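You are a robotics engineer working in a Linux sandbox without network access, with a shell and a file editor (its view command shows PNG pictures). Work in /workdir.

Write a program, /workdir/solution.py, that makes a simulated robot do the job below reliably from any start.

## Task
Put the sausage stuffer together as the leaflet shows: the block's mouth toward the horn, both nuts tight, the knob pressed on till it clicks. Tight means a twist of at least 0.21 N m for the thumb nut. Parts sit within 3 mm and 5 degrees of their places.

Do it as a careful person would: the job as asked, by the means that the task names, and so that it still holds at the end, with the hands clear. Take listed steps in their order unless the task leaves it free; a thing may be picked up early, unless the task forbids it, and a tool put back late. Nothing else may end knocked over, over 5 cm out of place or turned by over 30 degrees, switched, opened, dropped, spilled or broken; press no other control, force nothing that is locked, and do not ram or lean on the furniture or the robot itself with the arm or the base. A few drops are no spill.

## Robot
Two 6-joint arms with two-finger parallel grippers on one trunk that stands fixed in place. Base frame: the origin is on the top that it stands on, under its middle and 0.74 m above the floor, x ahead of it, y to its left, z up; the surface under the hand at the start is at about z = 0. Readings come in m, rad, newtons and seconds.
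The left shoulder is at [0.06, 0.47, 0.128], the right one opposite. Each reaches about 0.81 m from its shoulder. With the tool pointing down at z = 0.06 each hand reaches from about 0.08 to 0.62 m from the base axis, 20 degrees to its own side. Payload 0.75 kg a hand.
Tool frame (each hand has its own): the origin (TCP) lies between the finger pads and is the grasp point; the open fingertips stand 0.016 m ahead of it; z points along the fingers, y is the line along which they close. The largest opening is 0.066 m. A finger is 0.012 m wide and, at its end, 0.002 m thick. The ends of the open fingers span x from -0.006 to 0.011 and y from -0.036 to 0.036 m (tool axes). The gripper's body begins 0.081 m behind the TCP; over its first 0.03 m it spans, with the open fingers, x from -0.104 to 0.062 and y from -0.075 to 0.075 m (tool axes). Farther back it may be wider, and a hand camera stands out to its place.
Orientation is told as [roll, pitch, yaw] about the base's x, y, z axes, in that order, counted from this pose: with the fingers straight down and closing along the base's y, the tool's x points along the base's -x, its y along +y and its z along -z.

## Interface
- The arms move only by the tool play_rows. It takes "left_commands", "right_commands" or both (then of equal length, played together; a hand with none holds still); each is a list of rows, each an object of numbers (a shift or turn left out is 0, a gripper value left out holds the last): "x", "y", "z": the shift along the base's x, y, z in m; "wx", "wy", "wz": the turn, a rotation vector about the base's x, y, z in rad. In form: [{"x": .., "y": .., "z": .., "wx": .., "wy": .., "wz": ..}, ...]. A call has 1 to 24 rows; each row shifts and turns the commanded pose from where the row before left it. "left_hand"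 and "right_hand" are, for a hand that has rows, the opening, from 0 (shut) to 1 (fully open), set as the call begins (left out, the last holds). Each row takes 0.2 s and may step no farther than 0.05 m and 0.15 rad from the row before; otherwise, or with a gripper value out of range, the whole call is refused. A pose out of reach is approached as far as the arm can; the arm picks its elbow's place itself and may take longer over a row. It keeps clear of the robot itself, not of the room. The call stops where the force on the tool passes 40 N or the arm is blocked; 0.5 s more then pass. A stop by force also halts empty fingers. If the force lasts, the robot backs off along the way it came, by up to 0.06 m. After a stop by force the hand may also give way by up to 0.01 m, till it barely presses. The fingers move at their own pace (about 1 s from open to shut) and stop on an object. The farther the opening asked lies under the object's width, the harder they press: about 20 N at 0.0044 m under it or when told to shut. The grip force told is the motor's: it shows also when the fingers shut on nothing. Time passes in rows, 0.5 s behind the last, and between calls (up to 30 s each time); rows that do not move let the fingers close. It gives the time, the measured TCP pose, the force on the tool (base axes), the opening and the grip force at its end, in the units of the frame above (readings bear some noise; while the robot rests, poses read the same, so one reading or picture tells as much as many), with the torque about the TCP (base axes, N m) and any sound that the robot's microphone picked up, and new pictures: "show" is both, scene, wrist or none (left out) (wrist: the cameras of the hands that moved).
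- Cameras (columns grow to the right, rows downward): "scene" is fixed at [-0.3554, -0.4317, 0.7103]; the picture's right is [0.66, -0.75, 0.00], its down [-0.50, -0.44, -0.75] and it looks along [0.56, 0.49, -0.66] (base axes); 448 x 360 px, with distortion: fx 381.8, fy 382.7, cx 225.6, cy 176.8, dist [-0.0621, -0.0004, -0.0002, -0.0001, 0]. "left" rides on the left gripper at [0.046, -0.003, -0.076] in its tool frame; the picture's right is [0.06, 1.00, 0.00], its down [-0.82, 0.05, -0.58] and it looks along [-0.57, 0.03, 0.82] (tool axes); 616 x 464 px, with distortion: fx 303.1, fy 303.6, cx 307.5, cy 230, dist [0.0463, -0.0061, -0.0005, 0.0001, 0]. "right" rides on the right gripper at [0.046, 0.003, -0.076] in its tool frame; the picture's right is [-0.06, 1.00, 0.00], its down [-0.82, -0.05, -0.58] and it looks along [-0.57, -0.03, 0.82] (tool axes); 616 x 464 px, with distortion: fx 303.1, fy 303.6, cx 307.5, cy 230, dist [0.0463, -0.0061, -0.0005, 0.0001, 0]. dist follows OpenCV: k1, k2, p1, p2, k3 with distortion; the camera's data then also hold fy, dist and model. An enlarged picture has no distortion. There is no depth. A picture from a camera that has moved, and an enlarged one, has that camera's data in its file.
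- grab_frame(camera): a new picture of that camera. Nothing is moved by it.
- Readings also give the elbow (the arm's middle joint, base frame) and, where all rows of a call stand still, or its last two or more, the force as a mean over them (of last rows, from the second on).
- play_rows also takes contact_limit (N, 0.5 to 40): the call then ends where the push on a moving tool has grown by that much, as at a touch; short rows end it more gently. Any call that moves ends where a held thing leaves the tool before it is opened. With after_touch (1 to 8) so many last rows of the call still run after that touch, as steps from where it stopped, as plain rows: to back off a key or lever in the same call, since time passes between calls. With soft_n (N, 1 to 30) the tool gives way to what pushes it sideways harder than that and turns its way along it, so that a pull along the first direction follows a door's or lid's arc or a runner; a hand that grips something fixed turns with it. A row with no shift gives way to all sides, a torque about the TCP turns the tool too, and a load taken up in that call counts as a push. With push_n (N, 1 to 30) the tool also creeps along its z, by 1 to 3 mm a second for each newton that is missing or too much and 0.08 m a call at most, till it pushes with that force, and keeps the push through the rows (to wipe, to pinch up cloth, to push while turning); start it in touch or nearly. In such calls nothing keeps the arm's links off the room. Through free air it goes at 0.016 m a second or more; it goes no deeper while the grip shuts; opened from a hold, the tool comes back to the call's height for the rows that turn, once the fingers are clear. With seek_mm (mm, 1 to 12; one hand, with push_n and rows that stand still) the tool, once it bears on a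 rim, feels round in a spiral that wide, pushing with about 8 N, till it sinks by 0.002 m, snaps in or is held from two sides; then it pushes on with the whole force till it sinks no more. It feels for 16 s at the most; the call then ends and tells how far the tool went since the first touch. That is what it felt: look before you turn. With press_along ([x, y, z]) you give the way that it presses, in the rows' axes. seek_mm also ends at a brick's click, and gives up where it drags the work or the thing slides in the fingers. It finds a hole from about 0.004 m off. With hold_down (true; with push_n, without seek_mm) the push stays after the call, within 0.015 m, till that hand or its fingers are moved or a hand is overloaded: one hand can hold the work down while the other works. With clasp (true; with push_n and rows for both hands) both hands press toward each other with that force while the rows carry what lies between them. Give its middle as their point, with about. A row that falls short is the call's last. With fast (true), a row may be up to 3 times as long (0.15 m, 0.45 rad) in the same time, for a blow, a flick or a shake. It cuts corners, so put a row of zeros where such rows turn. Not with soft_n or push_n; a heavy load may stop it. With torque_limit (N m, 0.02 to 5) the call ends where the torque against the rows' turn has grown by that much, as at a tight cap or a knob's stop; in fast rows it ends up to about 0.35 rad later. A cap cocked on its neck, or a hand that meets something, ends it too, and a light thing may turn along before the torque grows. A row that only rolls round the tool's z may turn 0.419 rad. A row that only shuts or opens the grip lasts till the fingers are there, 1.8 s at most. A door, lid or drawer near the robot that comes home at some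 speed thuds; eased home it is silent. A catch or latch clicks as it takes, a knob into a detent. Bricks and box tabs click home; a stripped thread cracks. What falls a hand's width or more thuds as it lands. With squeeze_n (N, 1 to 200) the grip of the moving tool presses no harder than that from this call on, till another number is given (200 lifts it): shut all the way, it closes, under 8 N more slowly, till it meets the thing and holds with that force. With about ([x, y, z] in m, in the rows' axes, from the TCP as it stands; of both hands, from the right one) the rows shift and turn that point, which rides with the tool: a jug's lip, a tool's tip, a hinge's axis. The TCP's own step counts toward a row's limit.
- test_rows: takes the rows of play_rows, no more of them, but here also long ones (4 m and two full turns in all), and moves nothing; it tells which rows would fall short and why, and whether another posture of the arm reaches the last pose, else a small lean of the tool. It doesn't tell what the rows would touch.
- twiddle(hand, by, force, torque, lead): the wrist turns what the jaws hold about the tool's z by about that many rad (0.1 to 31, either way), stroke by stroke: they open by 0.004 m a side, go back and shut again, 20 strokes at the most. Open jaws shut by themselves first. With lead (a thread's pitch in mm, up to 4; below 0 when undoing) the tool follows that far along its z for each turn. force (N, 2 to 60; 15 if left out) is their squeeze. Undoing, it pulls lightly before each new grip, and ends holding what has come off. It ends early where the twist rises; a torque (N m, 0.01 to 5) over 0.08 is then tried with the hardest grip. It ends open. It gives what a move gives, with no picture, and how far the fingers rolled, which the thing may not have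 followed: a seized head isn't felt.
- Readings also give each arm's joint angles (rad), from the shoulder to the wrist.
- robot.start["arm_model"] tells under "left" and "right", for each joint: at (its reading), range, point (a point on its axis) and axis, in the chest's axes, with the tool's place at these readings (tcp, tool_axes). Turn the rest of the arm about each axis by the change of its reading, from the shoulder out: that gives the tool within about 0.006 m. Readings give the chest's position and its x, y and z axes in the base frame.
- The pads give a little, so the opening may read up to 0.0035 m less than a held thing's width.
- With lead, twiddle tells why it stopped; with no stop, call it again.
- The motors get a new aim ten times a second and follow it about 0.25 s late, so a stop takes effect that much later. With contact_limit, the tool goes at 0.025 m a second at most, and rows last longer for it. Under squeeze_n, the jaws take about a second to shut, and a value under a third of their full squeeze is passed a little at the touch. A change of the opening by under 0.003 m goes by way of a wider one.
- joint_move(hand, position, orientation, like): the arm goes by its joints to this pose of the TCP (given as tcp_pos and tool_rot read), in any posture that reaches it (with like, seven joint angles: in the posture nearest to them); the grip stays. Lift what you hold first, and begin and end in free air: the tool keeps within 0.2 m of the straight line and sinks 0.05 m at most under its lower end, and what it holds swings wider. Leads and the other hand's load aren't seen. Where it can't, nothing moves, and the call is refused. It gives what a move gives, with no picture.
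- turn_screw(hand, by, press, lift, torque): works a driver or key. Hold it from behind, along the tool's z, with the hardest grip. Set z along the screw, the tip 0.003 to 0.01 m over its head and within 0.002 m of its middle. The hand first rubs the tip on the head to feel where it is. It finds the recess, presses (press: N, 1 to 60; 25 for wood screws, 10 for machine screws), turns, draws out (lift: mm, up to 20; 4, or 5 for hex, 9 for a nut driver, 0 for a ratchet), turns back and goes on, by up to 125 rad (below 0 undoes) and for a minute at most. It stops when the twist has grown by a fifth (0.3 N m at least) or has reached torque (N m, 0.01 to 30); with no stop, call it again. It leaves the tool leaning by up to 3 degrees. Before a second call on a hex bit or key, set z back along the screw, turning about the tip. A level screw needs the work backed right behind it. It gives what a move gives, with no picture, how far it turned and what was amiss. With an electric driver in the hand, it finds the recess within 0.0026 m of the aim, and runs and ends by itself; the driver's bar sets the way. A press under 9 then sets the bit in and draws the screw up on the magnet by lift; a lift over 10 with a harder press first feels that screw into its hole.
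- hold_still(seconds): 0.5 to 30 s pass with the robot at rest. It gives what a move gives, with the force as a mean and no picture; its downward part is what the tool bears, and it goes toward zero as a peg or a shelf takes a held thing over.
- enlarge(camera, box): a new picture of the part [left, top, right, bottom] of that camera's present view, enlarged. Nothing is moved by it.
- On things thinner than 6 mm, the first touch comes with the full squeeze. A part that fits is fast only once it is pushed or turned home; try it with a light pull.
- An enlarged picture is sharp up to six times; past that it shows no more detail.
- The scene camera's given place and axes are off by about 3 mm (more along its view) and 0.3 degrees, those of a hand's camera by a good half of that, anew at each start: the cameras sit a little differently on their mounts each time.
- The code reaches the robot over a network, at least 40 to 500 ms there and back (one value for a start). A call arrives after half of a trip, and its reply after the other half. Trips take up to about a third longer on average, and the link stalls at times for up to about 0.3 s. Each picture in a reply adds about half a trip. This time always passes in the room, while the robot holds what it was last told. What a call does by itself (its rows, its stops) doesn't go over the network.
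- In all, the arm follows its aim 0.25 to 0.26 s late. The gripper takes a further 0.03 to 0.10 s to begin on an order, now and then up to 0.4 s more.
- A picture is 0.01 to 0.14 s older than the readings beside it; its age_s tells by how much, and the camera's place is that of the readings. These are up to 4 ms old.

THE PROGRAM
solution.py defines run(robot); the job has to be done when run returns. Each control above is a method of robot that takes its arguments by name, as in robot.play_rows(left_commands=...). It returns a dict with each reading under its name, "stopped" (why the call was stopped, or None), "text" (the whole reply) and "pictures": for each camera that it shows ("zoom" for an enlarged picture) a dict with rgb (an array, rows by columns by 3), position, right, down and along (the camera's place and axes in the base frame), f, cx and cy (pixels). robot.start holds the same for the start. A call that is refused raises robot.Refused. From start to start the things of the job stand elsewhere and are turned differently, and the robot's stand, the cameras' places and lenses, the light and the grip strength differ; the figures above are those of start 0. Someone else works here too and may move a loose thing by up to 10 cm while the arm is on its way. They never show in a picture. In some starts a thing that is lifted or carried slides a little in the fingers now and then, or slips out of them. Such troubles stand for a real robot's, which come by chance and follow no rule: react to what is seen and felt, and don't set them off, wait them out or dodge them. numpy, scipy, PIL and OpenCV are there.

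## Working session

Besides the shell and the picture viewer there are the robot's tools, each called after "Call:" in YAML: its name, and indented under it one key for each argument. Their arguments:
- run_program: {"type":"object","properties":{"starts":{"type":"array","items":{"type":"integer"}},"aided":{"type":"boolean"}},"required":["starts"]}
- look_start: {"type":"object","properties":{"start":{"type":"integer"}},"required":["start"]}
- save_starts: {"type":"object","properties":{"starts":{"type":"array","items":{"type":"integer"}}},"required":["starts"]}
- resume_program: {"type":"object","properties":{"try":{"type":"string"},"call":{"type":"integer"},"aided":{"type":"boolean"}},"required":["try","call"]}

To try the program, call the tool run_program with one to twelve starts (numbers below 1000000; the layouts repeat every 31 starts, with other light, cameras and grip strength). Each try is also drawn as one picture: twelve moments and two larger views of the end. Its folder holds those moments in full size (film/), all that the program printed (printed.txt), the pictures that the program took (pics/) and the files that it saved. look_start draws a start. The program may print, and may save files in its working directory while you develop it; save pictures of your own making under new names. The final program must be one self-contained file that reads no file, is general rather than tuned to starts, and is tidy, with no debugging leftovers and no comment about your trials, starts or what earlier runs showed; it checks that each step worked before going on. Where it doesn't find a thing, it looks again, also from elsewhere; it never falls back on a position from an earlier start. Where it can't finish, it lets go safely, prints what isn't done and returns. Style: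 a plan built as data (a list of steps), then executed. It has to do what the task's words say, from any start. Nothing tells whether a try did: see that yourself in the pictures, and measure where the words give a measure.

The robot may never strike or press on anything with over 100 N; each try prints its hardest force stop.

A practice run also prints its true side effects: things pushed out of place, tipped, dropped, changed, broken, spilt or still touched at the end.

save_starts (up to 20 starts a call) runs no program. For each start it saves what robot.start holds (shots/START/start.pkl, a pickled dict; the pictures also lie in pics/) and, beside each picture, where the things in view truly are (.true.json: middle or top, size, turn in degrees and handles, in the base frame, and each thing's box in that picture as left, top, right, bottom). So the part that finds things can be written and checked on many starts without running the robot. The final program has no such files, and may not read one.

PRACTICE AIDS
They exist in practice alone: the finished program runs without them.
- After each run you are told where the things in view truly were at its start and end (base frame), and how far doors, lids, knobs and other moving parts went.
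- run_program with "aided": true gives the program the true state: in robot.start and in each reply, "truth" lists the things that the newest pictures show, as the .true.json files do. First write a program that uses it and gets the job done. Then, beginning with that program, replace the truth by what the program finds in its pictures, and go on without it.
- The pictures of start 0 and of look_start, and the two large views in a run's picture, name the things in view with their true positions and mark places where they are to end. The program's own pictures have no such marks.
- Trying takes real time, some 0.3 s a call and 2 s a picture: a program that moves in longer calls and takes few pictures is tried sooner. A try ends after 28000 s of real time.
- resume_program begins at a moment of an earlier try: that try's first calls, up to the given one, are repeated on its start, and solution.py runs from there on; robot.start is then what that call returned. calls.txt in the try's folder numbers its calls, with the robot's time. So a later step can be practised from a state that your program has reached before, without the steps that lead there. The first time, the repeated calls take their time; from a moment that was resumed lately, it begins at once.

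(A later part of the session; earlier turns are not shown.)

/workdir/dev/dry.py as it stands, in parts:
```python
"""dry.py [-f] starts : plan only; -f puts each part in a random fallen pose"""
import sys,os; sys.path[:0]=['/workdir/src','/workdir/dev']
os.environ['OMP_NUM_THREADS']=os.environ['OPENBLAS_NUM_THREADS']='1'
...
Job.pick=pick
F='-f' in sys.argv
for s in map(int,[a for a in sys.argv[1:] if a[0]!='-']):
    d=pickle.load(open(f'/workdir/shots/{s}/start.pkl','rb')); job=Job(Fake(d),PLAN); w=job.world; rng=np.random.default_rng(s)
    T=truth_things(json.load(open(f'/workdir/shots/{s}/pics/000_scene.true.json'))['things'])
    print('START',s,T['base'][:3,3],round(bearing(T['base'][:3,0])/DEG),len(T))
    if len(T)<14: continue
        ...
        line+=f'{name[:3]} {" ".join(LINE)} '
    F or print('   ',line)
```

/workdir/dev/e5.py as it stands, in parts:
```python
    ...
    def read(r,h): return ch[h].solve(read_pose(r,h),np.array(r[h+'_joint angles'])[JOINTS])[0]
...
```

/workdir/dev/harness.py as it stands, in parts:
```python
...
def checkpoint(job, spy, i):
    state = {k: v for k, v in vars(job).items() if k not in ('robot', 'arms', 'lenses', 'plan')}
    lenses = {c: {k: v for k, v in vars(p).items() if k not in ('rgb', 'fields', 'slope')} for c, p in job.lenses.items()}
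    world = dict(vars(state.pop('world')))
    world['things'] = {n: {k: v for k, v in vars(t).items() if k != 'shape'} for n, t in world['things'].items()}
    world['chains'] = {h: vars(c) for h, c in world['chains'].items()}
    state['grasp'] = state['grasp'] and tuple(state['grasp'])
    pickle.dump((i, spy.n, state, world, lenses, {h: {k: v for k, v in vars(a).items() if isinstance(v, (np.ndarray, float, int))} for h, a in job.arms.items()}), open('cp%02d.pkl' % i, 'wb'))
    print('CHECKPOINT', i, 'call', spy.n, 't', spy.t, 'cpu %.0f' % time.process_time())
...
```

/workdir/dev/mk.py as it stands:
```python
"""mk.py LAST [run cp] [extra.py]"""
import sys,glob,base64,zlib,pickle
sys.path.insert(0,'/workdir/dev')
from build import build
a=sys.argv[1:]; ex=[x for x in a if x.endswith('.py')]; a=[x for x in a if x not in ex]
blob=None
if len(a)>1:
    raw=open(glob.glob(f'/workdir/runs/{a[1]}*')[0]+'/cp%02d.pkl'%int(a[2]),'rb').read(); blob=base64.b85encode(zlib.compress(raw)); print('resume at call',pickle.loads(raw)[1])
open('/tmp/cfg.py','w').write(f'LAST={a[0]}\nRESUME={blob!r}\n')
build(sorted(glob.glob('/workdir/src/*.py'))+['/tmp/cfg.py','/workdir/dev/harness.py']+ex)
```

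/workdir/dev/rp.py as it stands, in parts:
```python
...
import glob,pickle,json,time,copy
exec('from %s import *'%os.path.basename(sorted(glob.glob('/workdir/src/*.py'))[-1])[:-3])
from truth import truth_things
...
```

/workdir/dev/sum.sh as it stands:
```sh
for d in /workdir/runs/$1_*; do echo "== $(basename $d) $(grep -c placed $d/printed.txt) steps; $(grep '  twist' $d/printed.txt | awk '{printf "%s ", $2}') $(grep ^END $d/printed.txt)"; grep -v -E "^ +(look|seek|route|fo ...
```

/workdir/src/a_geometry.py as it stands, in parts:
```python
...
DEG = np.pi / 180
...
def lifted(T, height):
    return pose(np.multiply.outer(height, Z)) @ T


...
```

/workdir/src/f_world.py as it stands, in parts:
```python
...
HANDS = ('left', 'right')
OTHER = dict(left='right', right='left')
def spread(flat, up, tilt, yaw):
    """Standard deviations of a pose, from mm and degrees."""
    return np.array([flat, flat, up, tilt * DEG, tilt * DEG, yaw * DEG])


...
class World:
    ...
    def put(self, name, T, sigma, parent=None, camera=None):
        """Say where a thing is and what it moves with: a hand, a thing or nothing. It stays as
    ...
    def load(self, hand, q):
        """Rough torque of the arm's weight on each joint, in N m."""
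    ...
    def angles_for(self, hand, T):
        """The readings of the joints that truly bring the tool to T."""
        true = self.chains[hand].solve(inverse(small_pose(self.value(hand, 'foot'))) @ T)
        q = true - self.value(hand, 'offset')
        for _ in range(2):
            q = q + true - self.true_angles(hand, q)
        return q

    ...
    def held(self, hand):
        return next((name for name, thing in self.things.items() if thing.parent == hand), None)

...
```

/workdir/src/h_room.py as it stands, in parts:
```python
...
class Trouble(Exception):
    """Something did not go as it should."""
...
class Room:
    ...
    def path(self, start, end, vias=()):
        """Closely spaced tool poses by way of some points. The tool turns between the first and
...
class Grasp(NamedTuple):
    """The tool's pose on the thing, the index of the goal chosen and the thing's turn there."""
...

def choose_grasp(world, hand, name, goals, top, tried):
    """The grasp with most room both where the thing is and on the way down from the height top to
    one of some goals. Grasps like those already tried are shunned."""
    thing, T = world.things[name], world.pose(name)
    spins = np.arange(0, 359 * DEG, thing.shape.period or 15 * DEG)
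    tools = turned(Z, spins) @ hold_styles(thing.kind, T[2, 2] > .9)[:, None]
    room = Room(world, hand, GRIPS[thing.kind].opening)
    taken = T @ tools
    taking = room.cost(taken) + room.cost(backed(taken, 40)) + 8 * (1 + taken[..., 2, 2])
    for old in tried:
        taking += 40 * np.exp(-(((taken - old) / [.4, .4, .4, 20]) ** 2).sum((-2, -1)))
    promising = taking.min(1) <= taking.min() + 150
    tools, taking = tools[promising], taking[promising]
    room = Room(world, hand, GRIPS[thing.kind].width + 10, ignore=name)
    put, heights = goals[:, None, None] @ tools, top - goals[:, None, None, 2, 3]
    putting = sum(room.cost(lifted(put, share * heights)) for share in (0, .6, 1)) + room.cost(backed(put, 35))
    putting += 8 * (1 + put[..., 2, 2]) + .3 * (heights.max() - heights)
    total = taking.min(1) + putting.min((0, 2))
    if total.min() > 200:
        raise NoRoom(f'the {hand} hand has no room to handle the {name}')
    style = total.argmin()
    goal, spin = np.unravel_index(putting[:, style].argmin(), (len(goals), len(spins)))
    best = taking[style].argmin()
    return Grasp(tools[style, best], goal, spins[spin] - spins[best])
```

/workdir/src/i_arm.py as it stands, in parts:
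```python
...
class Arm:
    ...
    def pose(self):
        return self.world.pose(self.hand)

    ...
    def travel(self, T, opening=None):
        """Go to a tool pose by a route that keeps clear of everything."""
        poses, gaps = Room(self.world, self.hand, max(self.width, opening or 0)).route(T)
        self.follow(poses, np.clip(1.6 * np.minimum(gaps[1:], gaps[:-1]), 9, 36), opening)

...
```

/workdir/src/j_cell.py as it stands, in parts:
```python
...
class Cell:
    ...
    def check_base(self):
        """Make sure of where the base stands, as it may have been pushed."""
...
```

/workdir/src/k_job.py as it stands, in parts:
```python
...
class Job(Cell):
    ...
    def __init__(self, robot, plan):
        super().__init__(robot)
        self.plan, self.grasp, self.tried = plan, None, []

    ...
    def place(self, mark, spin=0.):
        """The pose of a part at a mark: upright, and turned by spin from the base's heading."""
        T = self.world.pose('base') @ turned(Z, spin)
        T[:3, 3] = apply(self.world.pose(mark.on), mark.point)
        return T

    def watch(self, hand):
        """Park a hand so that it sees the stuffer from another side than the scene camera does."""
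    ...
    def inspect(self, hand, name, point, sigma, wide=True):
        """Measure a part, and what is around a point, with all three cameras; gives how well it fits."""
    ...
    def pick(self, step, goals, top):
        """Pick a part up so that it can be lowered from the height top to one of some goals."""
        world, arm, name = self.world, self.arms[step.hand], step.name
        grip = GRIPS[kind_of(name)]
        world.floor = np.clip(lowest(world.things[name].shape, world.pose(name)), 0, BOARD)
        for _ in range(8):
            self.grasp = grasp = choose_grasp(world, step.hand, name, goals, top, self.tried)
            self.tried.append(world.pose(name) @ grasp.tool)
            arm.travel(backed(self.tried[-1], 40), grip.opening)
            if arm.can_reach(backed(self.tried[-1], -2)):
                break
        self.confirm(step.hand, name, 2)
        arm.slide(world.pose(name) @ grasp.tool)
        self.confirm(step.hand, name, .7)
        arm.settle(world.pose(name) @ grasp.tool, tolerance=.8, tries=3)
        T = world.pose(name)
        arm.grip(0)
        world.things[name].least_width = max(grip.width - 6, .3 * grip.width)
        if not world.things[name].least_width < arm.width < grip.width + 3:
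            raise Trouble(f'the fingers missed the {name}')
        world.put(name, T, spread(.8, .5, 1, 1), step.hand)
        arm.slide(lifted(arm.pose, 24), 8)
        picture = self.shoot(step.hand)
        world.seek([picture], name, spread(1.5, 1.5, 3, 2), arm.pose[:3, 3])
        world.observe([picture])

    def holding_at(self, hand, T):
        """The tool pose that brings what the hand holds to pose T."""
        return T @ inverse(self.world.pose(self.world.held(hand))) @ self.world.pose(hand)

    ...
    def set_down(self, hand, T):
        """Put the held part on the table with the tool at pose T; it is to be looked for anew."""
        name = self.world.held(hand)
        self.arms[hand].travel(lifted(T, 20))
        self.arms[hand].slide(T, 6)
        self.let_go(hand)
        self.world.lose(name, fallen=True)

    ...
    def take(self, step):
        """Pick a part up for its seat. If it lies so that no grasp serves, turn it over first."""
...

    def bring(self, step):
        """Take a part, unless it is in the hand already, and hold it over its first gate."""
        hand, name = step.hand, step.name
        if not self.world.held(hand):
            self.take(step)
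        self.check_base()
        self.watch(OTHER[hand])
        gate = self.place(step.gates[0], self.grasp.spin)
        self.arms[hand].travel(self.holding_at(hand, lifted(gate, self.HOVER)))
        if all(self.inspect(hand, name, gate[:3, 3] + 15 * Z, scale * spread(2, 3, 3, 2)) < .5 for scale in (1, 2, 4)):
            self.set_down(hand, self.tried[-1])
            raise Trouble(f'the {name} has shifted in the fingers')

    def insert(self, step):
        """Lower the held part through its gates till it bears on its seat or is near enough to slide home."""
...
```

```bash
cd /workdir; cat src/f_world.py
```

```text
from c_parts import *
from d_picture import *
from e_chain import *
# ---------------------------------------------------------------------------------------------
# What is known: one Kalman filter over the cameras, the arms' errors and the things' poses
# ---------------------------------------------------------------------------------------------

HANDS = ('left', 'right')
OTHER = dict(left='right', right='left')


def spread(flat, up, tilt, yaw):
    """Standard deviations of a pose, from mm and degrees."""
    return np.array([flat, flat, up, tilt * DEG, tilt * DEG, yaw * DEG])


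def small_pose(values):
    return pose(values[..., :3], values[..., 3:])


def narrow(judge, count):
    """Random search, from coarse to fine, for six numbers of about unit size; gives their score too."""
    rng, best = np.random.default_rng(0), np.zeros((1, 6))
    for scale, share, keep in ((1, 1, 60), (.25, .5, 30), (.1, .3, 10), (.04, .15, 5), (.015, .1, 1)):
        draws = best[rng.integers(len(best), size=int(share * count))]
        draws = draws + scale * rng.uniform(.3, 1.4, (len(draws), 1)) * rng.normal(size=draws.shape)
        draws[:len(best)], draws[-1] = best, 0
        score = judge(draws, scale) - .003 * dot(draws, draws)
        best = draws[np.argsort(-score)[:keep]]
    return best[0], float(score.max())


class Fit(NamedTuple):
    """The share of a thing's outline that lies on edges, and the number of samples along it."""
    share: float = 0.
    size: float = 0.


def share_of(pictures, names, unseen=0.):
    """The mean fit of some things in some pictures; unseen stands in where there is little to see."""
    fits = np.array([Fit(unseen, 3)] + [picture.fits.get(name, Fit()) for picture in pictures for name in names])
    return np.average(fits[:, 0], weights=np.minimum(fits[:, 1], 60))


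class Thing:
    def __init__(self, name):
        self.name, self.kind = name, kind_of(name)
        self.shape = SHAPES[self.kind]
        self.parent, self.anchor, self.least_width = None, np.eye(4), 0.


class Outline:
    """The visible edge samples of some bodies in one picture, as parallel arrays."""

    def __init__(self, **columns):
        self.__dict__ = columns

    def __getitem__(self, which):
        return Outline(**{key: column[which] for key, column in vars(self).items()})

    def __len__(self):
        return len(self.owner)

    def thinned(self, count):
        """At most count samples, evenly spread over the outline's length in the picture."""
        marks = (np.arange(count) + .5) / count * self.weight.sum()
        return self[np.unique(np.searchsorted(np.cumsum(self.weight), marks))] if len(self) else self


class World:
    ARM_ERRORS = dict(offset=[.05, .03, .03, .07, .05, .06], gain=[.005] * 6,
                      sag=[0, .002, .004, .002, .004, 0], foot=spread(5, 4, .5, .5),
                      mount=spread(1.5, 1.8, .17, .17), play=[.0008, .0007, .0008, .0015, .0015, .002])

    def __init__(self, start):
        self.x, self.P, self.slots, self.things = np.zeros(0), np.zeros((0, 0)), {}, {}
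        self.reset('scene', np.array([4, 4, 8, .006, .006, .006]))
        self.chains = {hand: Chain(start, hand) for hand in HANDS}
        self.scene = Picture('scene', start['pictures']['scene']).told
        self.mounts, self.q, self.width, self.seen_at = {}, {}, {}, {}
        for hand in HANDS:
            self.mounts[hand] = (inverse(read_pose(start, hand))
                                 @ Picture(hand, start['pictures'][hand]).told)
            for key, sigma in self.ARM_ERRORS.items():
                self.reset((hand, key), np.array(sigma))
        self.floor, self.missing, self.fallen = HIGH, {}, set()
        self.note(start)

    # The state

    def reset(self, key, sigma):
        if key not in self.slots:
            self.slots[key] = slice(len(self.x), len(self.x) + 6)
            self.x, self.P = np.pad(self.x, (0, 6)), np.pad(self.P, (0, 6))
        self.fade(key, 0, sigma)

    def fade(self, key, kept, sigma):
        slot = self.slots[key]
        self.x[slot] *= kept
        self.P[slot] *= kept
        self.P[:, slot] *= kept
        self.P[slot, slot] += np.diag(np.square(sigma))

    def value(self, *key):
        return self.x[self.slots[key if len(key) > 1 else key[0]]]

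    def put(self, name, T, sigma, parent=None, camera=None):
        """Say where a thing is and what it moves with: a hand, a thing or nothing. It stays as
        doubtful as it was, or as the camera that newly saw it on the table, and by sigma more."""
        if name not in self.slots:
            self.reset(name, np.zeros(6))
        thing, slot = self.things.setdefault(name, Thing(name)), self.slots[name]
        here = inverse(twists(pose(T[:3, 3])))
        doubt = np.diag([1, 1, 0, 0, 0, 1]) @ here @ self.camera_sway(camera) if camera else here @ self.sway(name)
        thing.parent, thing.anchor, self.x[slot] = parent, inverse(self.pose(parent)) @ T, 0
        A = self.freedom(name) @ (doubt - here @ self.sway(parent))
        self.P[slot] = A @ self.P
        self.P[:, slot] = self.P @ A.T
        self.loosen(name, sigma)

    def lose(self, name, fallen=False):
        self.missing[name] = self.middle(name)
        self.fallen |= {name} if fallen else set()
        del self.things[name]

    def freedom(self, name):
        """Takes a shift and a turn from base axes to a thing's own, less the turn that doesn't show."""
        own, spindle = np.kron(np.eye(2), self.pose(name)[:3, :3].T), self.things[name].shape.spindle
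        return own if spindle is None else np.diag(np.r_[1, 1, 1, 1 - spindle]) @ own

    def loosen(self, name, sigma, pivot=None):
        """Allow that a thing has shifted, and turned about a pivot, by about sigma in base axes."""
        lever = np.zeros(3) if pivot is None else pivot - self.pose(name)[:3, 3]
        root = self.freedom(name) @ twists(pose(lever)) * sigma
        self.P[self.slots[name], self.slots[name]] += root @ root.T

    def note(self, reading):
        for hand in HANDS:
            self.q[hand] = self.chains[hand].solve(read_pose(reading, hand))
            self.width[hand] = 1000 * reading[hand + '_grip_width']

    # True poses, and how they vary with the state

    def load(self, hand, q):
        """Rough torque of the arm's weight on each joint, in N m."""
        T, points, axes = self.chains[hand].links(q)
        shoulder, elbow, wrist = (points[..., [i], :] for i in (1, 2, 4))
        masses = ((1, .8, (shoulder + 2 * elbow) / 3), (2, .75, .4 * elbow + .6 * wrist),
                  (5, .8, apply(T, [(-10, 0, -105)])))
        return sum(.00981 * mass * (np.arange(6) <= link) * np.cross(at - points, axes)[..., 2]
                   for link, mass, at in masses)

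    def true_angles(self, hand, q):
        return (q + self.value(hand, 'offset') + self.value(hand, 'play')
                + self.value(hand, 'gain') * q + self.value(hand, 'sag') * self.load(hand, q))

    def tool(self, hand, q):
        return (small_pose(self.value(hand, 'foot'))
                @ self.chains[hand].forward(self.true_angles(hand, q)))

    def angles_for(self, hand, T):
        """The readings of the joints that truly bring the tool to T."""
        true = self.chains[hand].solve(inverse(small_pose(self.value(hand, 'foot'))) @ T)
        q = true - self.value(hand, 'offset')
        for _ in range(2):
            q = q + true - self.true_angles(hand, q)
        return q

    def pose(self, name):
        if name is None:
            return np.eye(4)
        if name in HANDS:
            return self.tool(name, self.q[name])
        thing = self.things[name]
        return self.pose(thing.parent) @ thing.anchor @ small_pose(self.value(name))

    def middle(self, name):
        return apply(self.pose(name), self.things[name].shape.middle)

    def sway(self, name):
        """The base-frame twist of a hand or thing for a change of each state."""
        J = np.zeros((6, len(self.x)))
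        if name in HANDS:
            q = self.q[name]
            joints = self.chains[name].twists(self.true_angles(name, q))
            for key, factor in (('offset', 1), ('play', 1), ('gain', q), ('sag', self.load(name, q))):
                J[:, self.slots[name, key]] = joints * factor
            J[:, self.slots[name, 'foot']] = np.eye(6)
        elif name is not None:
            J = self.sway(self.things[name].parent)
            J[:, self.slots[name]] = twists(self.pose(name))
        return J

    def mount(self, hand):
        return self.mounts[hand] @ small_pose(self.value(hand, 'mount'))

    def camera(self, camera):
        if camera in HANDS:
            return self.pose(camera) @ self.mount(camera)
        return self.scene @ small_pose(self.value('scene'))

    def camera_sway(self, camera):
        J = self.sway(camera if camera in HANDS else None)
        J[:, self.slots[(camera, 'mount') if camera in HANDS else 'scene']] = twists(self.camera(camera))
        return J

    # What a camera should see

    def fingers(self, hand):
        T = self.pose(hand)
        return [(hand, FINGERS[side], T @ pose(side * self.width[hand] / 2 * Y)) for side in (-1, 1)]

    def limbs(self, hand):
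        _, points, _ = self.chains[hand].links(self.true_angles(hand, self.q[hand]))
        out = [(hand, PALM, self.pose(hand))]
        for start, end in ((points[1], points[2]), (points[2], points[4])):
            out.append((hand, LIMB, pose(start, swing(Z, end - start))))
        return out

    def bodies(self, names=None):
        return [(name, self.things[name].shape, self.pose(name))
                for name in (self.things if names is None else names)]

    def screens(self, camera):
        """The parts of the robot that may hide things from a camera."""
        out = [(None, TRUNK, np.eye(4))]
        for hand in HANDS:
            out += self.fingers(hand) + (self.limbs(hand) if hand != camera else [])
        return out

    def outline(self, picture, bodies, screens, clip=True):
        C = self.camera(picture.camera)
        eye, pieces = C[:3, 3], []
        for name, shape, T in bodies:
            index, points, outward, tone = shape.outline(apply(inverse(T), eye))
            pieces.append((np.full(len(index), name, object), apply(T, points), outward @ T[:3, :3].T,
                           shape.samples[index, 3:6] @ T[:3, :3].T, shape.samples[index, 13], tone))
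        owner, point, outward, tangent, length, tone = map(np.concatenate, zip(*pieces))
        local = apply(inverse(C), point)
        pixel = picture.project(local)
        along, out = (10 * (picture.project(local + .1 * way @ C[:3, :3]) - pixel)
                      for way in (tangent, outward))
        normal = unit(along[:, ::-1] * [1, -1])
        normal *= np.sign(dot(normal, out))[:, None]
        seen = Outline(owner=owner, point=point, local=local, pixel=pixel, normal=normal, tone=tone,
                       weight=np.minimum(1, np.linalg.norm(along, axis=1) * length / 4))
        if clip:
            seen = seen[picture.inside(pixel, 5) & (local[:, 2] > 20)]
        for name, shape, T in screens:
            own = seen.owner == name
            slack = np.where(own, 4, -2) if name in (None, *HANDS) else np.where(own, .25, -.6)
            seen = seen[~shape.hides(apply(inverse(T), eye), apply(inverse(T), seen.point), slack)]
        return seen

    def slopes(self, picture, seen):
        """How far each sample moves along its normal in the picture for a change of each state."""
        pull = np.stack([100 * dot(picture.project(seen.local + .01 * axis) - seen.pixel, seen.normal)
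                         for axis in np.eye(3)], axis=1) @ self.camera(picture.camera)[:3, :3].T
        lever = np.hstack([pull, np.cross(seen.point, pull)])
        H = -lever @ self.camera_sway(picture.camera)
        for name in set(seen.owner):
            H[seen.owner == name] += lever[seen.owner == name] @ self.sway(name)
        return H

    # Learning from a picture

    def admit(self, picture):
        """Take a hand's joint angles from its picture; its play renews as it travels."""
        hand = picture.camera
        if hand in HANDS:
            q = self.chains[hand].solve(picture.told @ inverse(self.mounts[hand]))
            kept = .9 * np.exp(-np.linalg.norm(q - self.seen_at.get(hand, q)) / .5)
            self.fade((hand, 'play'), kept, np.sqrt(1 - kept ** 2) * np.array(self.ARM_ERRORS['play']))
            self.q[hand] = self.seen_at[hand] = q

    def correct(self, prior, H, residual, weight):
        """One Gauss-Newton step from the prior state; gives the covariance that goes with it."""
        information = H.T @ (H * weight[:, None])
        after = np.linalg.solve(np.eye(len(prior)) + self.P @ information, self.P)
        self.x = prior + after @ (H.T @ (weight * (residual + H @ (self.x - prior))))
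        return (after + after.T) / 2

    def match(self, picture, names, shrink, reach):
        """Pair the outlines with the picture's edges. Gives slopes, offsets and weights for a fit."""
        hand = picture.camera
        empty = hand in HANDS and self.width[hand] > 25 and not self.held(hand)
        bodies = self.bodies(names) + (self.fingers(hand) if empty else [])
        seen = self.outline(picture, bodies, self.screens(hand) + self.bodies()) if bodies else []
        if len(seen) == 0:
            return np.zeros((0, len(self.x))), np.zeros(0), np.zeros(0)
        H = self.slopes(picture, seen)
        noise = np.hypot(.6, .2 * picture.focal[0] / seen.local[:, 2])
        doubt = np.minimum(3 * np.sqrt(np.abs(dot(H @ self.P, H))), reach * noise)
        span = np.maximum(shrink * doubt, 3 * noise)
        offsets, strengths = picture.edges(seen.pixel, seen.normal, seen.tone, span)
        best = np.argmax(strengths * np.exp(-1.4 * (offsets / span[:, None]) ** 2), axis=1)
        offset, strength = (a[np.arange(len(best)), best] for a in (offsets, strengths))
        trust = seen.weight * strength / (1 + (offset / (.4 * span)) ** 2) ** 2
        hit = seen.weight * np.minimum(1, 2 * strength) * np.exp(-.5 * (offset / (1.3 * noise)) ** 4)
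        for name in set(seen.owner):
            own = seen.owner == name
            size = seen.weight[own].sum()
            trust[own] /= 1 + trust[own].sum() / 40
            picture.fits[name] = Fit(hit[own].sum() / size, size)
        return H, offset, trust / (.6 * span) ** 2

    def align(self, pictures, names, reach=14):
        """Fit the state to the things named for each picture; gives the covariance after the fit."""
        prior = self.x.copy()
        for shrink in (1, .75, .5, .3, .15, 0):
            matches = [self.match(picture, some, shrink, reach) for picture, some in zip(pictures, names)]
            after = self.correct(prior, *map(np.concatenate, zip(*matches)))
        return after

    def observe(self, pictures):
        """Learn from pictures, leaving out the things that they don't show where expected."""
        prior = self.x.copy()
        names = [name for name in self.things if name != 'leaflet']
        after = self.align(pictures, [names] * len(pictures))
        shown = [[name for name in names if name in picture.fits] for picture in pictures]
        good = [[name for name in some if picture.fits[name].share > .35]
                for picture, some in zip(pictures, shown)]
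        if good != shown:
            self.x = prior
            after = self.align(pictures, good)
        self.P = after

    def held(self, hand):
        return next((name for name, thing in self.things.items() if thing.parent == hand), None)

    def relate(self, camera, name, T, sigma):
        """Take it as measured that a thing has the pose T in a camera's frame; gives the covariance."""
        prior = self.x.copy()
        for _ in range(4):
            own = self.pose(name)
            J = inverse(twists(pose(own[:3, 3]))) @ (self.sway(name) - self.camera_sway(camera))
            after = self.correct(prior, J, difference(self.camera(camera) @ T, own), sigma ** -2)
        return after

    def orient(self, picture, name):
        """Find a hand camera's pose from a known thing when it may be many degrees off."""
        def judge(draws, scale):
            pixels = picture.project(apply(inverse(moved(C, draws @ root.T)), seen.point))
            return picture.agreement(pixels, seen.normal, seen.tone, round(12 * scale ** .55, 1)).mean(1)

        seen = self.outline(picture, self.bodies([name]), self.bodies([name])).thinned(160)
        if len(seen):
            C = self.camera(picture.camera)
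            J = inverse(twists(pose(C[:3, 3]))) @ self.camera_sway(picture.camera)
            root = np.linalg.cholesky(J @ self.P @ J.T + np.diag(spread(3, 3, .1, .5) ** 2))
            found = moved(C, root @ narrow(judge, 12000)[0])
            self.relate(picture.camera, name, inverse(found) @ self.pose(name), spread(.1, .1, .02, .02))

    def seek(self, pictures, name, sigma, pivot):
        """Find a thing that may have shifted, and turned about a pivot, by some sigma; gives a score."""
        def shifted(draws):
            return moved(pose(pivot), draws * sigma) @ pose(-pivot)

        def judge(draws, scale):
            motion, scores = shifted(draws), []
            for picture, seen in views:
                pixels = picture.project(apply(inverse(self.camera(picture.camera)) @ motion, seen.point))
                blur = .4 * sigma[:3].mean() * scale ** .55 * picture.focal[0] / seen.local[:, 2].mean()
                scores.append(picture.agreement(pixels, seen.normal, seen.tone, max(1, round(blur))))
            return np.hstack(scores).mean(1)

        views = [(picture, self.outline(picture, self.bodies([name]), self.screens(picture.camera) + self.bodies()))
                 for picture in pictures]
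        views = [(picture, seen.thinned(90)) for picture, seen in views if seen.weight.sum() > 10]
        best, score = narrow(judge, 4000) if views else (None, 0.)
        if score > .3:
            T, spindle, camera = self.pose(name), self.things[name].shape.spindle, views[0][0].camera
            found = shifted(best) @ T
            if spindle is not None:
                found = moved(T, np.r_[found[:3, 3] - T[:3, 3], swing(T[:3, :3] @ spindle, found[:3, :3] @ spindle)])
            self.loosen(name, 1.5 * sigma, pivot)
            self.P = self.relate(camera, name, inverse(self.camera(camera)) @ found, spread(.5, .7, .7, .7))
            self.loosen(name, np.minimum(sigma, spread(.6, .8, 1, 1)), pivot)
        return score
```

```bash
cd /workdir; cat dev/ed.py; cat > /tmp/e.py <<'E'
import sys; sys.path.insert(0,'/workdir/dev')
def sub(f,a,b):
    p='/workdir/src/'+f; s=open(p).read(); assert s.count(a)==1,(f,a,s.count(a)); open(p,'w').write(s.replace(a,b))
sub('h_room.py','''def choose_grasp(world, hand, name, goals, top, tried):
    """The grasp with most room both where the thing is and on the way down from the height top to
    one of some goals. Grasps like those already tried are shunned."""''','''def choose_grasps(world, hand, name, goals, top, tried):
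    """The hold with most room both where the thing is and on the way down from the height top to
    some goals, with its best goals and turns. Holds like those already tried are shunned."""''')
sub('h_room.py','''    goal, spin = np.unravel_index(putting[:, style].argmin(), (len(goals), len(spins)))
    best = taking[style].argmin()
    return Grasp(tools[style, best], goal, spins[spin] - spins[best])''','''    best = taking[style].argmin()
    change = world.angles_for(hand, put[:, style]) - world.angles_for(hand, T @ tools[style, best])
    costs = putting[:, style] + .3 * np.abs(change).sum(-1)
    return [Grasp(tools[style, best], goal, spins[spin] - spins[best])
            for (goal, spin), cost in sorted(np.ndenumerate(costs), key=lambda item: item[1])[:8]
            if cost < costs.min() + 40]''')
sub('k_job.py','''        self.plan, self.grasp, self.tried = plan, None, []''','''        self.plan, self.grasp, self.grasps, self.tried = plan, None, [], []''')
sub('k_job.py','''            self.grasp = grasp = choose_grasp(world, step.hand, name, goals, top, self.tried)
''','''            self.grasps = choose_grasps(world, step.hand, name, goals, top, self.tried)
            self.grasp = grasp = self.grasps[0]
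''')
sub('k_job.py','''    def bring(self, step):
        """Take a part, unless it is in the hand already, and hold it over its first gate."""
        hand, name = step.hand, step.name
        if not self.world.held(hand):
            self.take(step)
        self.check_base()
        self.watch(OTHER[hand])
        gate = self.place(step.gates[0], self.grasp.spin)
        self.arms[hand].travel(self.holding_at(hand, lifted(gate, self.HOVER)))
        if all(self.inspect(hand, name, gate[:3, 3] + 15 * Z, scale * spread(2, 3, 3, 2)) < .5 for scale in (1, 2, 4)):
            self.set_down(hand, self.tried[-1])
            raise Trouble(f'the {name} has shifted in the fingers')
''','''    def carry(self, step):
        """Take the held part over its first gate, in the best turn to which there is a way, if any."""
        for grasp in self.grasps:
            gate = self.place(step.gates[0], grasp.spin)
            with contextlib.suppress(NoRoom):
                self.arms[step.hand].travel(self.holding_at(step.hand, lifted(gate, self.HOVER)))
                self.grasp = grasp
                return True
        return False

    def bring(self, step):
        """Take a part, unless it is in the hand already, and measure it over its first gate."""
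        hand, name = step.hand, step.name
        if not self.world.held(hand):
            self.take(step)
        self.check_base()
        self.watch(OTHER[hand])
        point = self.place(step.gates[0])[:3, 3] + 15 * Z
        if not self.carry(step) or all(self.inspect(hand, name, point, scale * spread(2, 3, 3, 2)) < .5
                                       for scale in (1, 2, 4)):
            self.set_down(hand, self.tried[-1])
            raise Trouble(f'the {name} needs a new grasp')
''')
E
python3 /tmp/e.py
python3 - <<'E'
p='/workdir/dev/dry.py'; s=open(p).read()
s=s.replace('choose_grasp','choose_grasps')
s=s.replace("d=pickle.load(open(f'/workdir/shots/{s}/start.pkl','rb'))","seed=s; s%=100; d=pickle.load(open(f'/workdir/shots/{s}/start.pkl','rb'))").replace('default_rng(s)','default_rng(seed)')
s=s.replace("    print('START',s,","""    if seed>=100:
        for h in HANDS:
            for key in ('offset','foot'): w.x[w.slots[h,key]]=rng.normal(size=6)*World.ARM_ERRORS[key]*.8
        def jit(names,a,b):
            c=np.mean([T[k][:3,3] for k in names],axis=0)*[1,1,0]; M=pose(c+rng.uniform(-a,a,3)*[1,1,0],rng.uniform(-b,b)*DEG*Z)@pose(-c)
            for k in names: T[k]=M@T[k]
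        L=[k for k in T if k in('block','barrel','plunger','lid')]; jit(['base'],12,10); jit(L,5,1); jit([k for k in T if k not in L+['base','leaflet']],8,4); jit(['leaflet'],8,4)
    print('START',seed,""")
s=s.replace("F or print('   ',line)","F or print('   ',line,flush=True)")
s=s.replace("F='-f' in","oc=Job.carry\ndef carry(s,step):\n    r=oc(s,step); k=[g is s.grasp for g in s.grasps].index(True)\n    if k or not r: LINE.append('ALT%d%s'%(k,r))\n    return r\nJob.carry=carry\nF='-f' in")
open(p,'w').write(s)
p='/workdir/dev/harness.py'; s=open(p).read()
s=s.replace("    state['grasp'] = state['grasp'] and tuple(state['grasp'])\n","    state['grasp'] = None; state['grasps'] = []\n")
open(p,'w').write(s)
E
(time python3 dev/dry.py 16 116 216 316) > /tmp/d1.txt 2>&1 & (python3 dev/dry.py 100 101 102 103) > /tmp/d2.txt 2>&1; wait; cat /tmp/d1.txt /tmp/d2.txt
```

```text
def sub(f,a,b,cnt=1):
    f='/workdir/'+f; s=open(f).read(); assert a in s,(f,a); open(f,'w').write(s.replace(a,b,cnt))
def between(f,a,b,new):
    f='/workdir/'+f; s=open(f).read(); i=s.index(a); j=s.index(b,i+1) if b else len(s); open(f,'w').write(s[:i]+new+s[j:])
START 16 [198.4  44.4   0. ] -95 14
    blo l-25/0=13 hor r0/0=3 bar l0/0=0 plu l0/0=0 lid l0/0=6 sle r-5/0=1 sle r50/1=11 bar r-15/0=6 bus r-15/0=34 nut r0/0=4 nut r-25/0=9 kno r-20/0=1 
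START 116 [188.7  32.5   0. ] -88 14
    blo l-30/0=9 hor r0/0=3 bar l0/0=0 plu l-5/0=0 lid l0/0=6 sle r-5/0=1 sle r25/1=9 bar r-10/0=5 bus r-15/0=33 nut r0/0=4 nut r-20/0=8 kno r-15/0=1 
START 216 [196.   35.8   0. ] -105 14
    blo l35/0=7 hor r0/0=3 bar l0/0=0 plu l-5/0=0 lid l0/0=6 sle r-5/0=1 sle r50/1=11 bar r-10/0=5 bus r-15/0=33 nut r0/0=4 nut r-20/0=8 kno r-15/0=1 
START 316 [198.9  55.    0. ] -96 14
    blo l-25/0=14 hor r0/0=3 bar l0/0=0 plu l0/0=0 lid l0/0=7 sle r-5/0=1 sle r50/1=11 bar r-15/0=6 bus r-20/0=34 nut r0/0=4 nut r-30/0=11 kno r-20/0=1 

real	2m34.260s
user	2m28.337s
sys	0m4.502s
START 100 [221.6  37.7   0. ] -106 14
    blo l-25/0=13 hor r0/0=3 bar l0/0=0 plu l-5/0=0 lid l0/0=6 sle r-5/0=1 sle r-30/3=12 bar r-15/0=6 bus r-20/0=34 nut r0/0=4 nut r-25/0=9 kno r-20/0=1 
START 101 [210.6  30.    0. ] -71 14
    blo l-25/0=13 hor r0/0=3 bar l0/0=0 plu l-5/0=0 lid l0/0=6 sle r-5/0=1 sle r30/2=10 bar r-15/0=6 bus r-20/0=34 nut r0/0=4 nut r-20/0=8 kno r-20/0=1 
START 102 [163.3   1.4   0. ] -93 14
    blo l-30/0=9 hor r0/0=3 bar l0/0=0 plu l-10/0=0 lid l0/0=8 sle r5/0=1 sle r15/0=3 bar r0/0=4 bus r-5/0=33 nut r0/0=4 nut r-10/0=6 kno r-5/0=1 
START 103 [214.9  22.1   0. ] -112 14
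    blo l40/0=5 hor r0/0=4 bar l0/0=0 plu l-5/0=0 lid l0/0=6 sle r-5/0=1 sle r-50/1=11 bar r-10/0=5 bus r-10/0=33 nut r0/0=4 nut r-20/0=8 kno r-15/0=1 
```

```bash
cd /workdir; python3 dev/mk.py 14 dev/x_drop.py; nohup python3 dev/dry.py $(seq 104 119) $(seq 200 219) > /tmp/d1.txt 2>&1 &
sleep 1
```

```text
2352 lines
```

Call:
run_program:
  starts: [4,16,7]
  aided: true

```text
start 4: the program ran to its end; ended at 1482 s after 603 calls; force stops 0; side effects: none; picture: runs/023_start4/film.png
truly, at the start (base frame, m): stuffer base middle [0.171, 0.001, 0.1], turned -88.0 degrees; outlet block middle [0.075, 0.215, 0.031], turned 0.0 degrees; stuffing horn middle [0.071, -0.233, 0.027], turned 2.0 degrees; stuffer barrel middle [0.202, 0.325, 0.06], turned -90.0 degrees; plunger middle [0.202, 0.215, 0.098], turned -90.0 degrees; barrel lid middle [0.08, 0.325, 0.023], turned -90.0 degrees; spacer sleeve middle [0.245, -0.157, 0.04], turned -88.0 degrees; spacer sleeve middle [0.248, -0.222, 0.04], turned -88.0 degrees; cross bar middle [0.127, -0.237, 0.024], turned -88.0 degrees; guide bush middle [0.251, -0.292, 0.021], turned -88.0 degrees; thumb nut middle [0.185, -0.159, 0.019], turned 92.0 degrees; thumb nut middle [0.188, -0.224, 0.019], turned 92.0 degrees; palm knob middle [0.188, -0.294, 0.031], turned 92.0 degrees; sausage stuffer leaflet middle [0.42, -0.006, 0.133], turned -85.0 degrees; blue dish cloth middle [0.331, -0.522, 0.019], its own corners [[0.221, -0.568, 0.006], [0.315, -0.485, 0.001], [0.454, -0.451, 0.001], [0.329, -0.577, 0.001]], 34% lying open; fittings board middle [0.163, -0.235, 0.014], turned -88.0 degrees
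truly, at the end (base frame, m): stuffer base middle [0.171, 0.001, 0.1], turned -88.0 degrees; outlet block middle [0.19, 0.002, 0.037], turned -88.0 degrees; stuffing horn middle [0.123, -0.001, 0.035], turned -87.0 degrees; stuffer barrel middle [0.19, 0.003, 0.1], turned -115.0 degrees; plunger middle [0.209, -0.055, 0.176], turned -57.0 degrees; barrel lid middle [0.08, 0.325, 0.023], turned -90.0 degrees; spacer sleeve middle [0.245, -0.157, 0.04], turned -88.0 degrees; spacer sleeve middle [0.248, -0.222, 0.04], turned -88.0 degrees; cross bar middle [0.127, -0.237, 0.024], turned -88.0 degrees; guide bush middle [0.251, -0.292, 0.021], turned -88.0 degrees; thumb nut middle [0.185, -0.159, 0.019], turned 92.0 degrees; thumb nut middle [0.188, -0.224, 0.019], turned 92.0 degrees; palm knob middle [0.188, -0.294, 0.031], turned 92.0 degrees; fittings board middle [0.163, -0.235, 0.014], turned -88.0 degrees; barrel board middle [0.14, 0.27, 0.005], turned -90.0 degrees; sausage stuffer leaflet middle [0.42, -0.006, 0.133], turned -85.0 degrees

start 16: the program ran to its end; ended at 1538 s after 641 calls; force stops 0; side effects: stuffer horn on the floor; stuffer plunger on the floor; picture: runs/023_start16/film.png
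truly, at the start (base frame, m): stuffer base middle [0.18, 0.046, 0.1], turned -95.0 degrees; outlet block middle [0.075, 0.215, 0.031], turned 0.0 degrees; stuffing horn middle [0.052, -0.23, 0.027], turned -2.0 degrees; stuffer barrel middle [0.202, 0.325, 0.06], turned -90.0 degrees; plunger middle [0.202, 0.215, 0.098], turned -90.0 degrees; barrel lid middle [0.08, 0.325, 0.023], turned -90.0 degrees; spacer sleeve middle [0.231, -0.169, 0.04], turned -92.0 degrees; spacer sleeve middle [0.229, -0.234, 0.04], turned -92.0 degrees; cross bar middle [0.107, -0.239, 0.024], turned -92.0 degrees; guide bush middle [0.226, -0.304, 0.021], turned -92.0 degrees; thumb nut middle [0.171, -0.166, 0.019], turned 88.0 degrees; thumb nut middle [0.169, -0.231, 0.019], turned 88.0 degrees; palm knob middle [0.163, -0.301, 0.031], turned 88.0 degrees; sausage stuffer leaflet middle [0.415, 0.051, 0.133], turned -86.0 degrees; blue dish cloth middle [0.331, -0.522, 0.019], its own corners [[0.221, -0.568, 0.006], [0.315, -0.485, 0.001], [0.454, -0.451, 0.001], [0.329, -0.576, 0.001]], 34% lying open; fittings board middle [0.143, -0.24, 0.014], turned -92.0 degrees
truly, at the end (base frame, m): stuffer base middle [0.18, 0.046, 0.1], turned -95.0 degrees; outlet block middle [0.199, 0.044, 0.037], turned -95.0 degrees; stuffing horn middle [-0.297, -0.227, -0.729], turned -94.0 degrees; stuffer barrel middle [0.199, 0.043, 0.1], turned 129.0 degrees; barrel lid middle [0.08, 0.325, 0.023], turned -90.0 degrees; spacer sleeve middle [0.231, -0.169, 0.04], turned -92.0 degrees; spacer sleeve middle [0.229, -0.234, 0.04], turned -92.0 degrees; cross bar middle [0.107, -0.239, 0.024], turned -92.0 degrees; guide bush middle [0.226, -0.304, 0.021], turned -92.0 degrees; thumb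 nut middle [0.171, -0.166, 0.019], turned 88.0 degrees; thumb nut middle [0.169, -0.231, 0.019], turned 88.0 degrees; palm knob middle [0.163, -0.301, 0.031], turned 88.0 degrees; barrel board middle [0.14, 0.27, 0.005], turned -90.0 degrees; fittings board middle [0.143, -0.24, 0.014], turned -92.0 degrees; sausage stuffer leaflet middle [0.415, 0.051, 0.133], turned -86.0 degrees; blue dish cloth middle [0.331, -0.522, 0.019], its own corners [[0.221, -0.568, 0.006], [0.315, -0.485, 0.001], [0.454, -0.451, 0.001], [0.329, -0.576, 0.001]], 34% lying open

start 7: the program ran to its end; ended at 425 s after 195 calls; force stops 0; side effects: none; picture: runs/023_start7/film.png
truly, at the start (base frame, m): stuffer base middle [0.152, 0.044, 0.1], turned -93.0 degrees; outlet block middle [0.075, 0.215, 0.031], turned 0.0 degrees; stuffing horn middle [0.056, -0.243, 0.027], turned 4.0 degrees; stuffer barrel middle [0.202, 0.325, 0.06], turned -90.0 degrees; plunger middle [0.202, 0.215, 0.098], turned -90.0 degrees; barrel lid middle [0.08, 0.325, 0.023], turned -90.0 degrees; spacer sleeve middle [0.228, -0.162, 0.04], turned -86.0 degrees; spacer sleeve middle [0.233, -0.227, 0.04], turned -86.0 degrees; cross bar middle [0.113, -0.245, 0.024], turned -86.0 degrees; guide bush middle [0.238, -0.297, 0.021], turned -86.0 degrees; thumb nut middle [0.168, -0.166, 0.019], turned 94.0 degrees; thumb nut middle [0.173, -0.231, 0.019], turned 94.0 degrees; palm knob middle [0.175, -0.301, 0.031], turned 94.0 degrees; sausage stuffer leaflet middle [0.402, 0.033, 0.133], turned -87.0 degrees; fittings board middle [0.149, -0.243, 0.014], turned -86.0 degrees; barrel board middle [0.14, 0.27, 0.005], turned -90.0 degrees
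truly, at the end (base frame, m): stuffer base middle [0.152, 0.044, 0.1], turned -93.0 degrees; outlet block middle [0.171, 0.043, 0.037], turned -93.0 degrees; stuffing horn middle [0.105, 0.047, 0.035], turned -93.0 degrees; stuffer barrel middle [0.266, 0.149, 0.047], turned 79.0 degrees; plunger middle [0.202, 0.215, 0.098], turned -90.0 degrees; barrel lid middle [0.08, 0.325, 0.023], turned -90.0 degrees; spacer sleeve middle [0.228, -0.162, 0.04], turned -86.0 degrees; spacer sleeve middle [0.233, -0.227, 0.04], turned -86.0 degrees; cross bar middle [0.113, -0.245, 0.024], turned -86.0 degrees; guide bush middle [0.238, -0.297, 0.021], turned -86.0 degrees; thumb nut middle [0.168, -0.166, 0.019], turned 94.0 degrees; thumb nut middle [0.173, -0.231, 0.019], turned 94.0 degrees; palm knob middle [0.175, -0.301, 0.031], turned 94.0 degrees; fittings board middle [0.149, -0.243, 0.014], turned -86.0 degrees; barrel board middle [0.14, 0.27, 0.005], turned -90.0 degrees; sausage stuffer leaflet middle [0.415, 0.032, 0.133], turned -89.0 degrees
```

```bash
cd /workdir; bash dev/sum.sh 023 150 60; cat /tmp/d1.txt | grep -c START; grep -B1 -E "T:|FAIL|ALT" /tmp/d1.txt
```

```text
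== 023_start16 3 steps;  END t 1537.6 cpu 567
DROP block 55 6/20 [64.5 114.1 135.0]
      ! 56 play_rows ['heard: thud'] None
fit block: the block has slipped out of the fingers
    identify True block [-0.0 -0.0 1.0 76.6 126.3 0.1]
DROP horn 125 2/16 [68.2 -151.9 67.3]
      ! 126 play_rows ['heard: thud, thud'] None
fit horn: the horn has slipped out of the fingers
    identify False horn [0.0 0.1 1.0 -74.8 -390.6 18.9]
    identify False horn [-0.0 0.1 1.0 334.4 -164.4 18.9]
    identify False horn [0.0 -0.1 1.0 320.7 -9.4 18.9]
    identify False horn [0.1 0.0 1.0 319.5 -464.8 18.9]
    identify False horn [0.0 -0.1 1.0 289.5 -9.1 18.9]
    identify False horn [-0.1 0.0 1.0 298.1 -243.1 18.9]
    identify False horn [-0.0 0.1 1.0 330.5 -167.6 18.9]
    identify False horn [0.0 0.1 1.0 -75.0 -404.6 18.9]
    identify False horn [-0.0 0.1 1.0 -73.6 -373.5 18.9]
    identify False horn [-0.0 0.1 1.0 340.7 -165.8 18.9]
    identify False horn [-0.0 -0.1 1.0 331.6 548.3 18.9]
    identify True horn [-0.0 0.1 1.0 322.1 169.3 14.3]
fit horn: the right hand has no room to handle the horn
fit horn: the left hand has no room to handle the horn
fit horn: the right hand has no room to handle the horn
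fit horn: the left hand has no room to handle the horn
fit horn: the right hand has no room to handle the horn
GAVE UP horn
      ! 223 play_rows ['stopped in row 9 (left hand): the held thing left the tool; the commanded pose is now the measured one'] 
fit barrel: the barrel has slipped out of the fingers
    identify True barrel [-0.1 -1.0 0.0 232.4 357.3 50.5]
fit barrel: the barrel is no longer where it was
    identify True barrel [-0.5 -0.8 -0.0 240.2 364.7 51.1]
DROP plunger 303 8/13 [165.9 81.9 160.2]
      ! 304 play_rows ['heard: thud, thud'] None
      ! 305 play_rows ['heard: thud'] None
fit plunger: the plunger has slipped out of the fingers
    identify False plunger [-0.0 1.0 -0.2 415.4 288.8 42.1]
    identify False plunger [0.0 1.0 -0.2 420.8 269.3 42.1]
    identify False plunger [0.1 -1.0 -0.2 216.5 -10.7 42.1]
    identify False plunger [-0.5 -0.8 -0.2 244.0 -516.9 42.1]
    identify False plunger [0.2 -1.0 -0.2 276.3 166.9 42.1]
    identify False plunger [-0.4 -0.9 -0.2 288.1 180.9 42.1]
    identify False plunger [0.1 -1.0 -0.2 237.9 121.7 42.1]
fit plunger: not to be seen: plunger
    identify False plunger [0.2 1.0 -0.2 473.0 340.1 42.1]
    identify False plunger [0.6 0.7 -0.2 442.8 280.8 42.1]
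    identify False plunger [-0.0 1.0 -0.2 419.8 268.6 42.1]
    identify False plunger [0.1 -1.0 -0.2 216.5 -10.4 42.1]
    identify False plunger [0.3 -0.9 -0.2 274.4 175.2 42.1]
    identify False plunger [0.1 -1.0 -0.2 237.8 120.6 42.1]
fit plunger: not to be seen: plunger
    identify False plunger [0.2 1.0 -0.2 469.5 338.6 42.1]
    identify False plunger [-0.0 1.0 -0.2 421.0 269.7 42.1]
    identify False plunger [-0.9 -0.4 -0.2 501.8 336.2 42.1]
    identify False plunger [0.1 -1.0 -0.2 215.3 -10.8 42.1]
    identify False plunger [-0.6 0.8 -0.2 332.2 -128.9 42.1]
    identify False plunger [-0.4 -0.9 -0.2 289.7 183.6 42.1]
    identify False plunger [0.4 -0.9 -0.2 264.5 167.6 42.1]
    identify False plunger [-0.9 0.3 -0.2 265.2 100.8 42.1]
fit plunger: not to be seen: plunger
    identify False plunger [0.1 1.0 -0.2 469.9 339.3 42.1]
    identify False plunger [-0.2 1.0 -0.2 206.5 61.7 42.1]
== 023_start4 3 steps;  END t 1482.2 cpu 484
    identify False sleeve 2 [0.0 0.0 1.0 189.8 -220.0 10.0]
    identify False sleeve 2 [0.0 0.0 1.0 182.1 -222.7 10.0]
    identify False sleeve 2 [0.0 0.0 1.0 180.0 -167.8 10.0]
DROP block 60 1/23 [75.4 212.4 67.4]
fit block: the block has slipped out of the fingers
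    identify True block [-0.0 0.0 1.0 76.5 213.2 9.9]
DROP horn 130 2/14 [80.2 -156.1 65.1]
fit horn: the horn has slipped out of the fingers
    identify True horn [-0.0 -0.0 1.0 64.1 -135.7 22.4]
DROP barrel 198 3/24 [205.2 325.0 135.2]
      ! 199 play_rows ['heard: thud'] None
fit barrel: the barrel has slipped out of the fingers
    identify True barrel [-0.0 0.0 1.0 209.5 336.4 10.5]
DROP plunger 258 9/15 [189.6 48.2 213.0]
fit plunger: the plunger has slipped out of the fingers
    identify False plunger [-0.2 1.0 -0.2 207.4 -168.6 42.1]
    identify False plunger [-1.0 0.0 -0.2 213.4 -74.1 42.1]
    identify False plunger [0.1 1.0 -0.2 463.9 231.7 42.1]
    identify False plunger [-0.7 -0.7 -0.2 184.2 -87.9 42.1]
    identify False plunger [0.1 1.0 -0.2 510.0 246.7 42.1]
    identify False plunger [0.3 -0.9 -0.2 197.1 -96.5 42.1]
    identify False plunger [-0.8 -0.6 -0.2 185.2 -90.1 42.1]
    identify False plunger [-0.0 -1.0 -0.2 309.2 197.8 42.1]
    identify False plunger [-0.0 -1.0 -0.2 309.8 209.8 42.1]
    identify False plunger [0.2 -1.0 -0.2 279.3 155.1 42.1]
    identify False plunger [-0.4 -0.9 -0.2 297.8 156.6 42.1]
    identify False plunger [0.6 0.8 -0.2 310.2 164.4 42.1]
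fit plunger: not to be seen: plunger
    identify False plunger [-0.2 1.0 -0.2 204.9 -162.2 42.1]
    identify False plunger [-0.9 0.3 -0.2 220.6 -73.9 42.1]
    identify False plunger [-0.0 1.0 -0.2 469.6 232.2 42.1]
    identify False plunger [-0.3 -0.9 -0.2 185.8 -78.5 42.1]
    identify False plunger [0.4 -0.9 -0.2 233.6 -85.4 42.1]
    identify False plunger [-0.0 -1.0 -0.2 308.4 197.1 42.1]
    identify False plunger [-0.8 -0.6 -0.2 242.4 -23.5 42.1]
    identify False plunger [0.4 -0.9 -0.2 187.2 -105.8 42.1]
    identify False plunger [-0.0 -1.0 -0.2 309.2 210.1 42.1]
    identify False plunger [-0.1 1.0 -0.2 -52.1 -383.9 42.1]
    identify False plunger [0.3 -1.0 -0.2 277.5 156.6 42.1]
    identify False plunger [-0.4 -0.9 -0.2 296.7 159.4 42.1]
    identify False plunger [0.5 0.8 -0.2 313.0 164.1 42.1]
fit plunger: not to be seen: plunger
    identify False plunger [-1.0 0.1 -0.2 218.4 -75.3 42.1]
    identify False plunger [-0.0 1.0 -0.2 468.5 231.3 42.1]
    identify False plunger [-0.2 -1.0 -0.2 184.8 -78.0 42.1]
    identify False plunger [-0.0 -1.0 -0.2 308.6 198.6 42.1]
    identify False plunger [-0.7 -0.7 -0.2 183.6 -86.9 42.1]
    identify False plunger [-0.3 -0.9 -0.2 195.5 -98.1 42.1]
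    identify False plunger [-0.0 -1.0 -0.2 308.4 209.8 42.1]
    identify False plunger [0.2 -1.0 -0.2 277.7 156.0 42.1]
fit plunger: not to be seen: plunger
    identify False plunger [-1.0 0.0 -0.2 216.0 -73.9 42.1]
    identify False plunger [0.1 1.0 -0.2 465.5 231.6 42.1]
    identify False plunger [-0.7 -0.7 -0.2 183.6 -85.7 42.1]
    identify False plunger [0.4 -0.9 -0.2 233.6 -73.7 42.1]
    identify False plunger [-0.0 -1.0 -0.2 308.3 199.7 42.1]
    identify False plunger [-0.8 -0.6 -0.2 243.7 -20.9 42.1]
    identify False plunger [-0.2 -1.0 -0.2 194.7 -97.6 42.1]
    identify False plunger [-0.0 -1.0 -0.2 308.5 211.1 42.1]
    identify False plunger [0.2 -1.0 -0.2 278.5 156.4 42.1]
== 023_start7 2 steps;  END t 425.1 cpu 163
DROP block 54 1/20 [74.8 211.9 65.3]
fit block: the block has slipped out of the fingers
    identify True block [0.0 -0.0 1.0 78.4 213.7 10.8]
DROP horn 125 16/16 [150.9 42.6 75.5]
fit horn: the horn has slipped out of the fingers
DROP barrel 148 18/22 [191.9 50.2 103.9]
fit barrel: the barrel has slipped out of the fingers
    identify True barrel [0.8 0.5 -0.2 226.6 123.7 56.5]
fit barrel: the left hand has no room to handle the barrel
fit barrel: the right hand has no room to handle the barrel
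fit barrel: the left hand has no room to handle the barrel
fit barrel: the right hand has no room to handle the barrel
fit barrel: the left hand has no room to handle the barrel
GAVE UP barrel
FAILED 195 Trouble('gave up')
36
```

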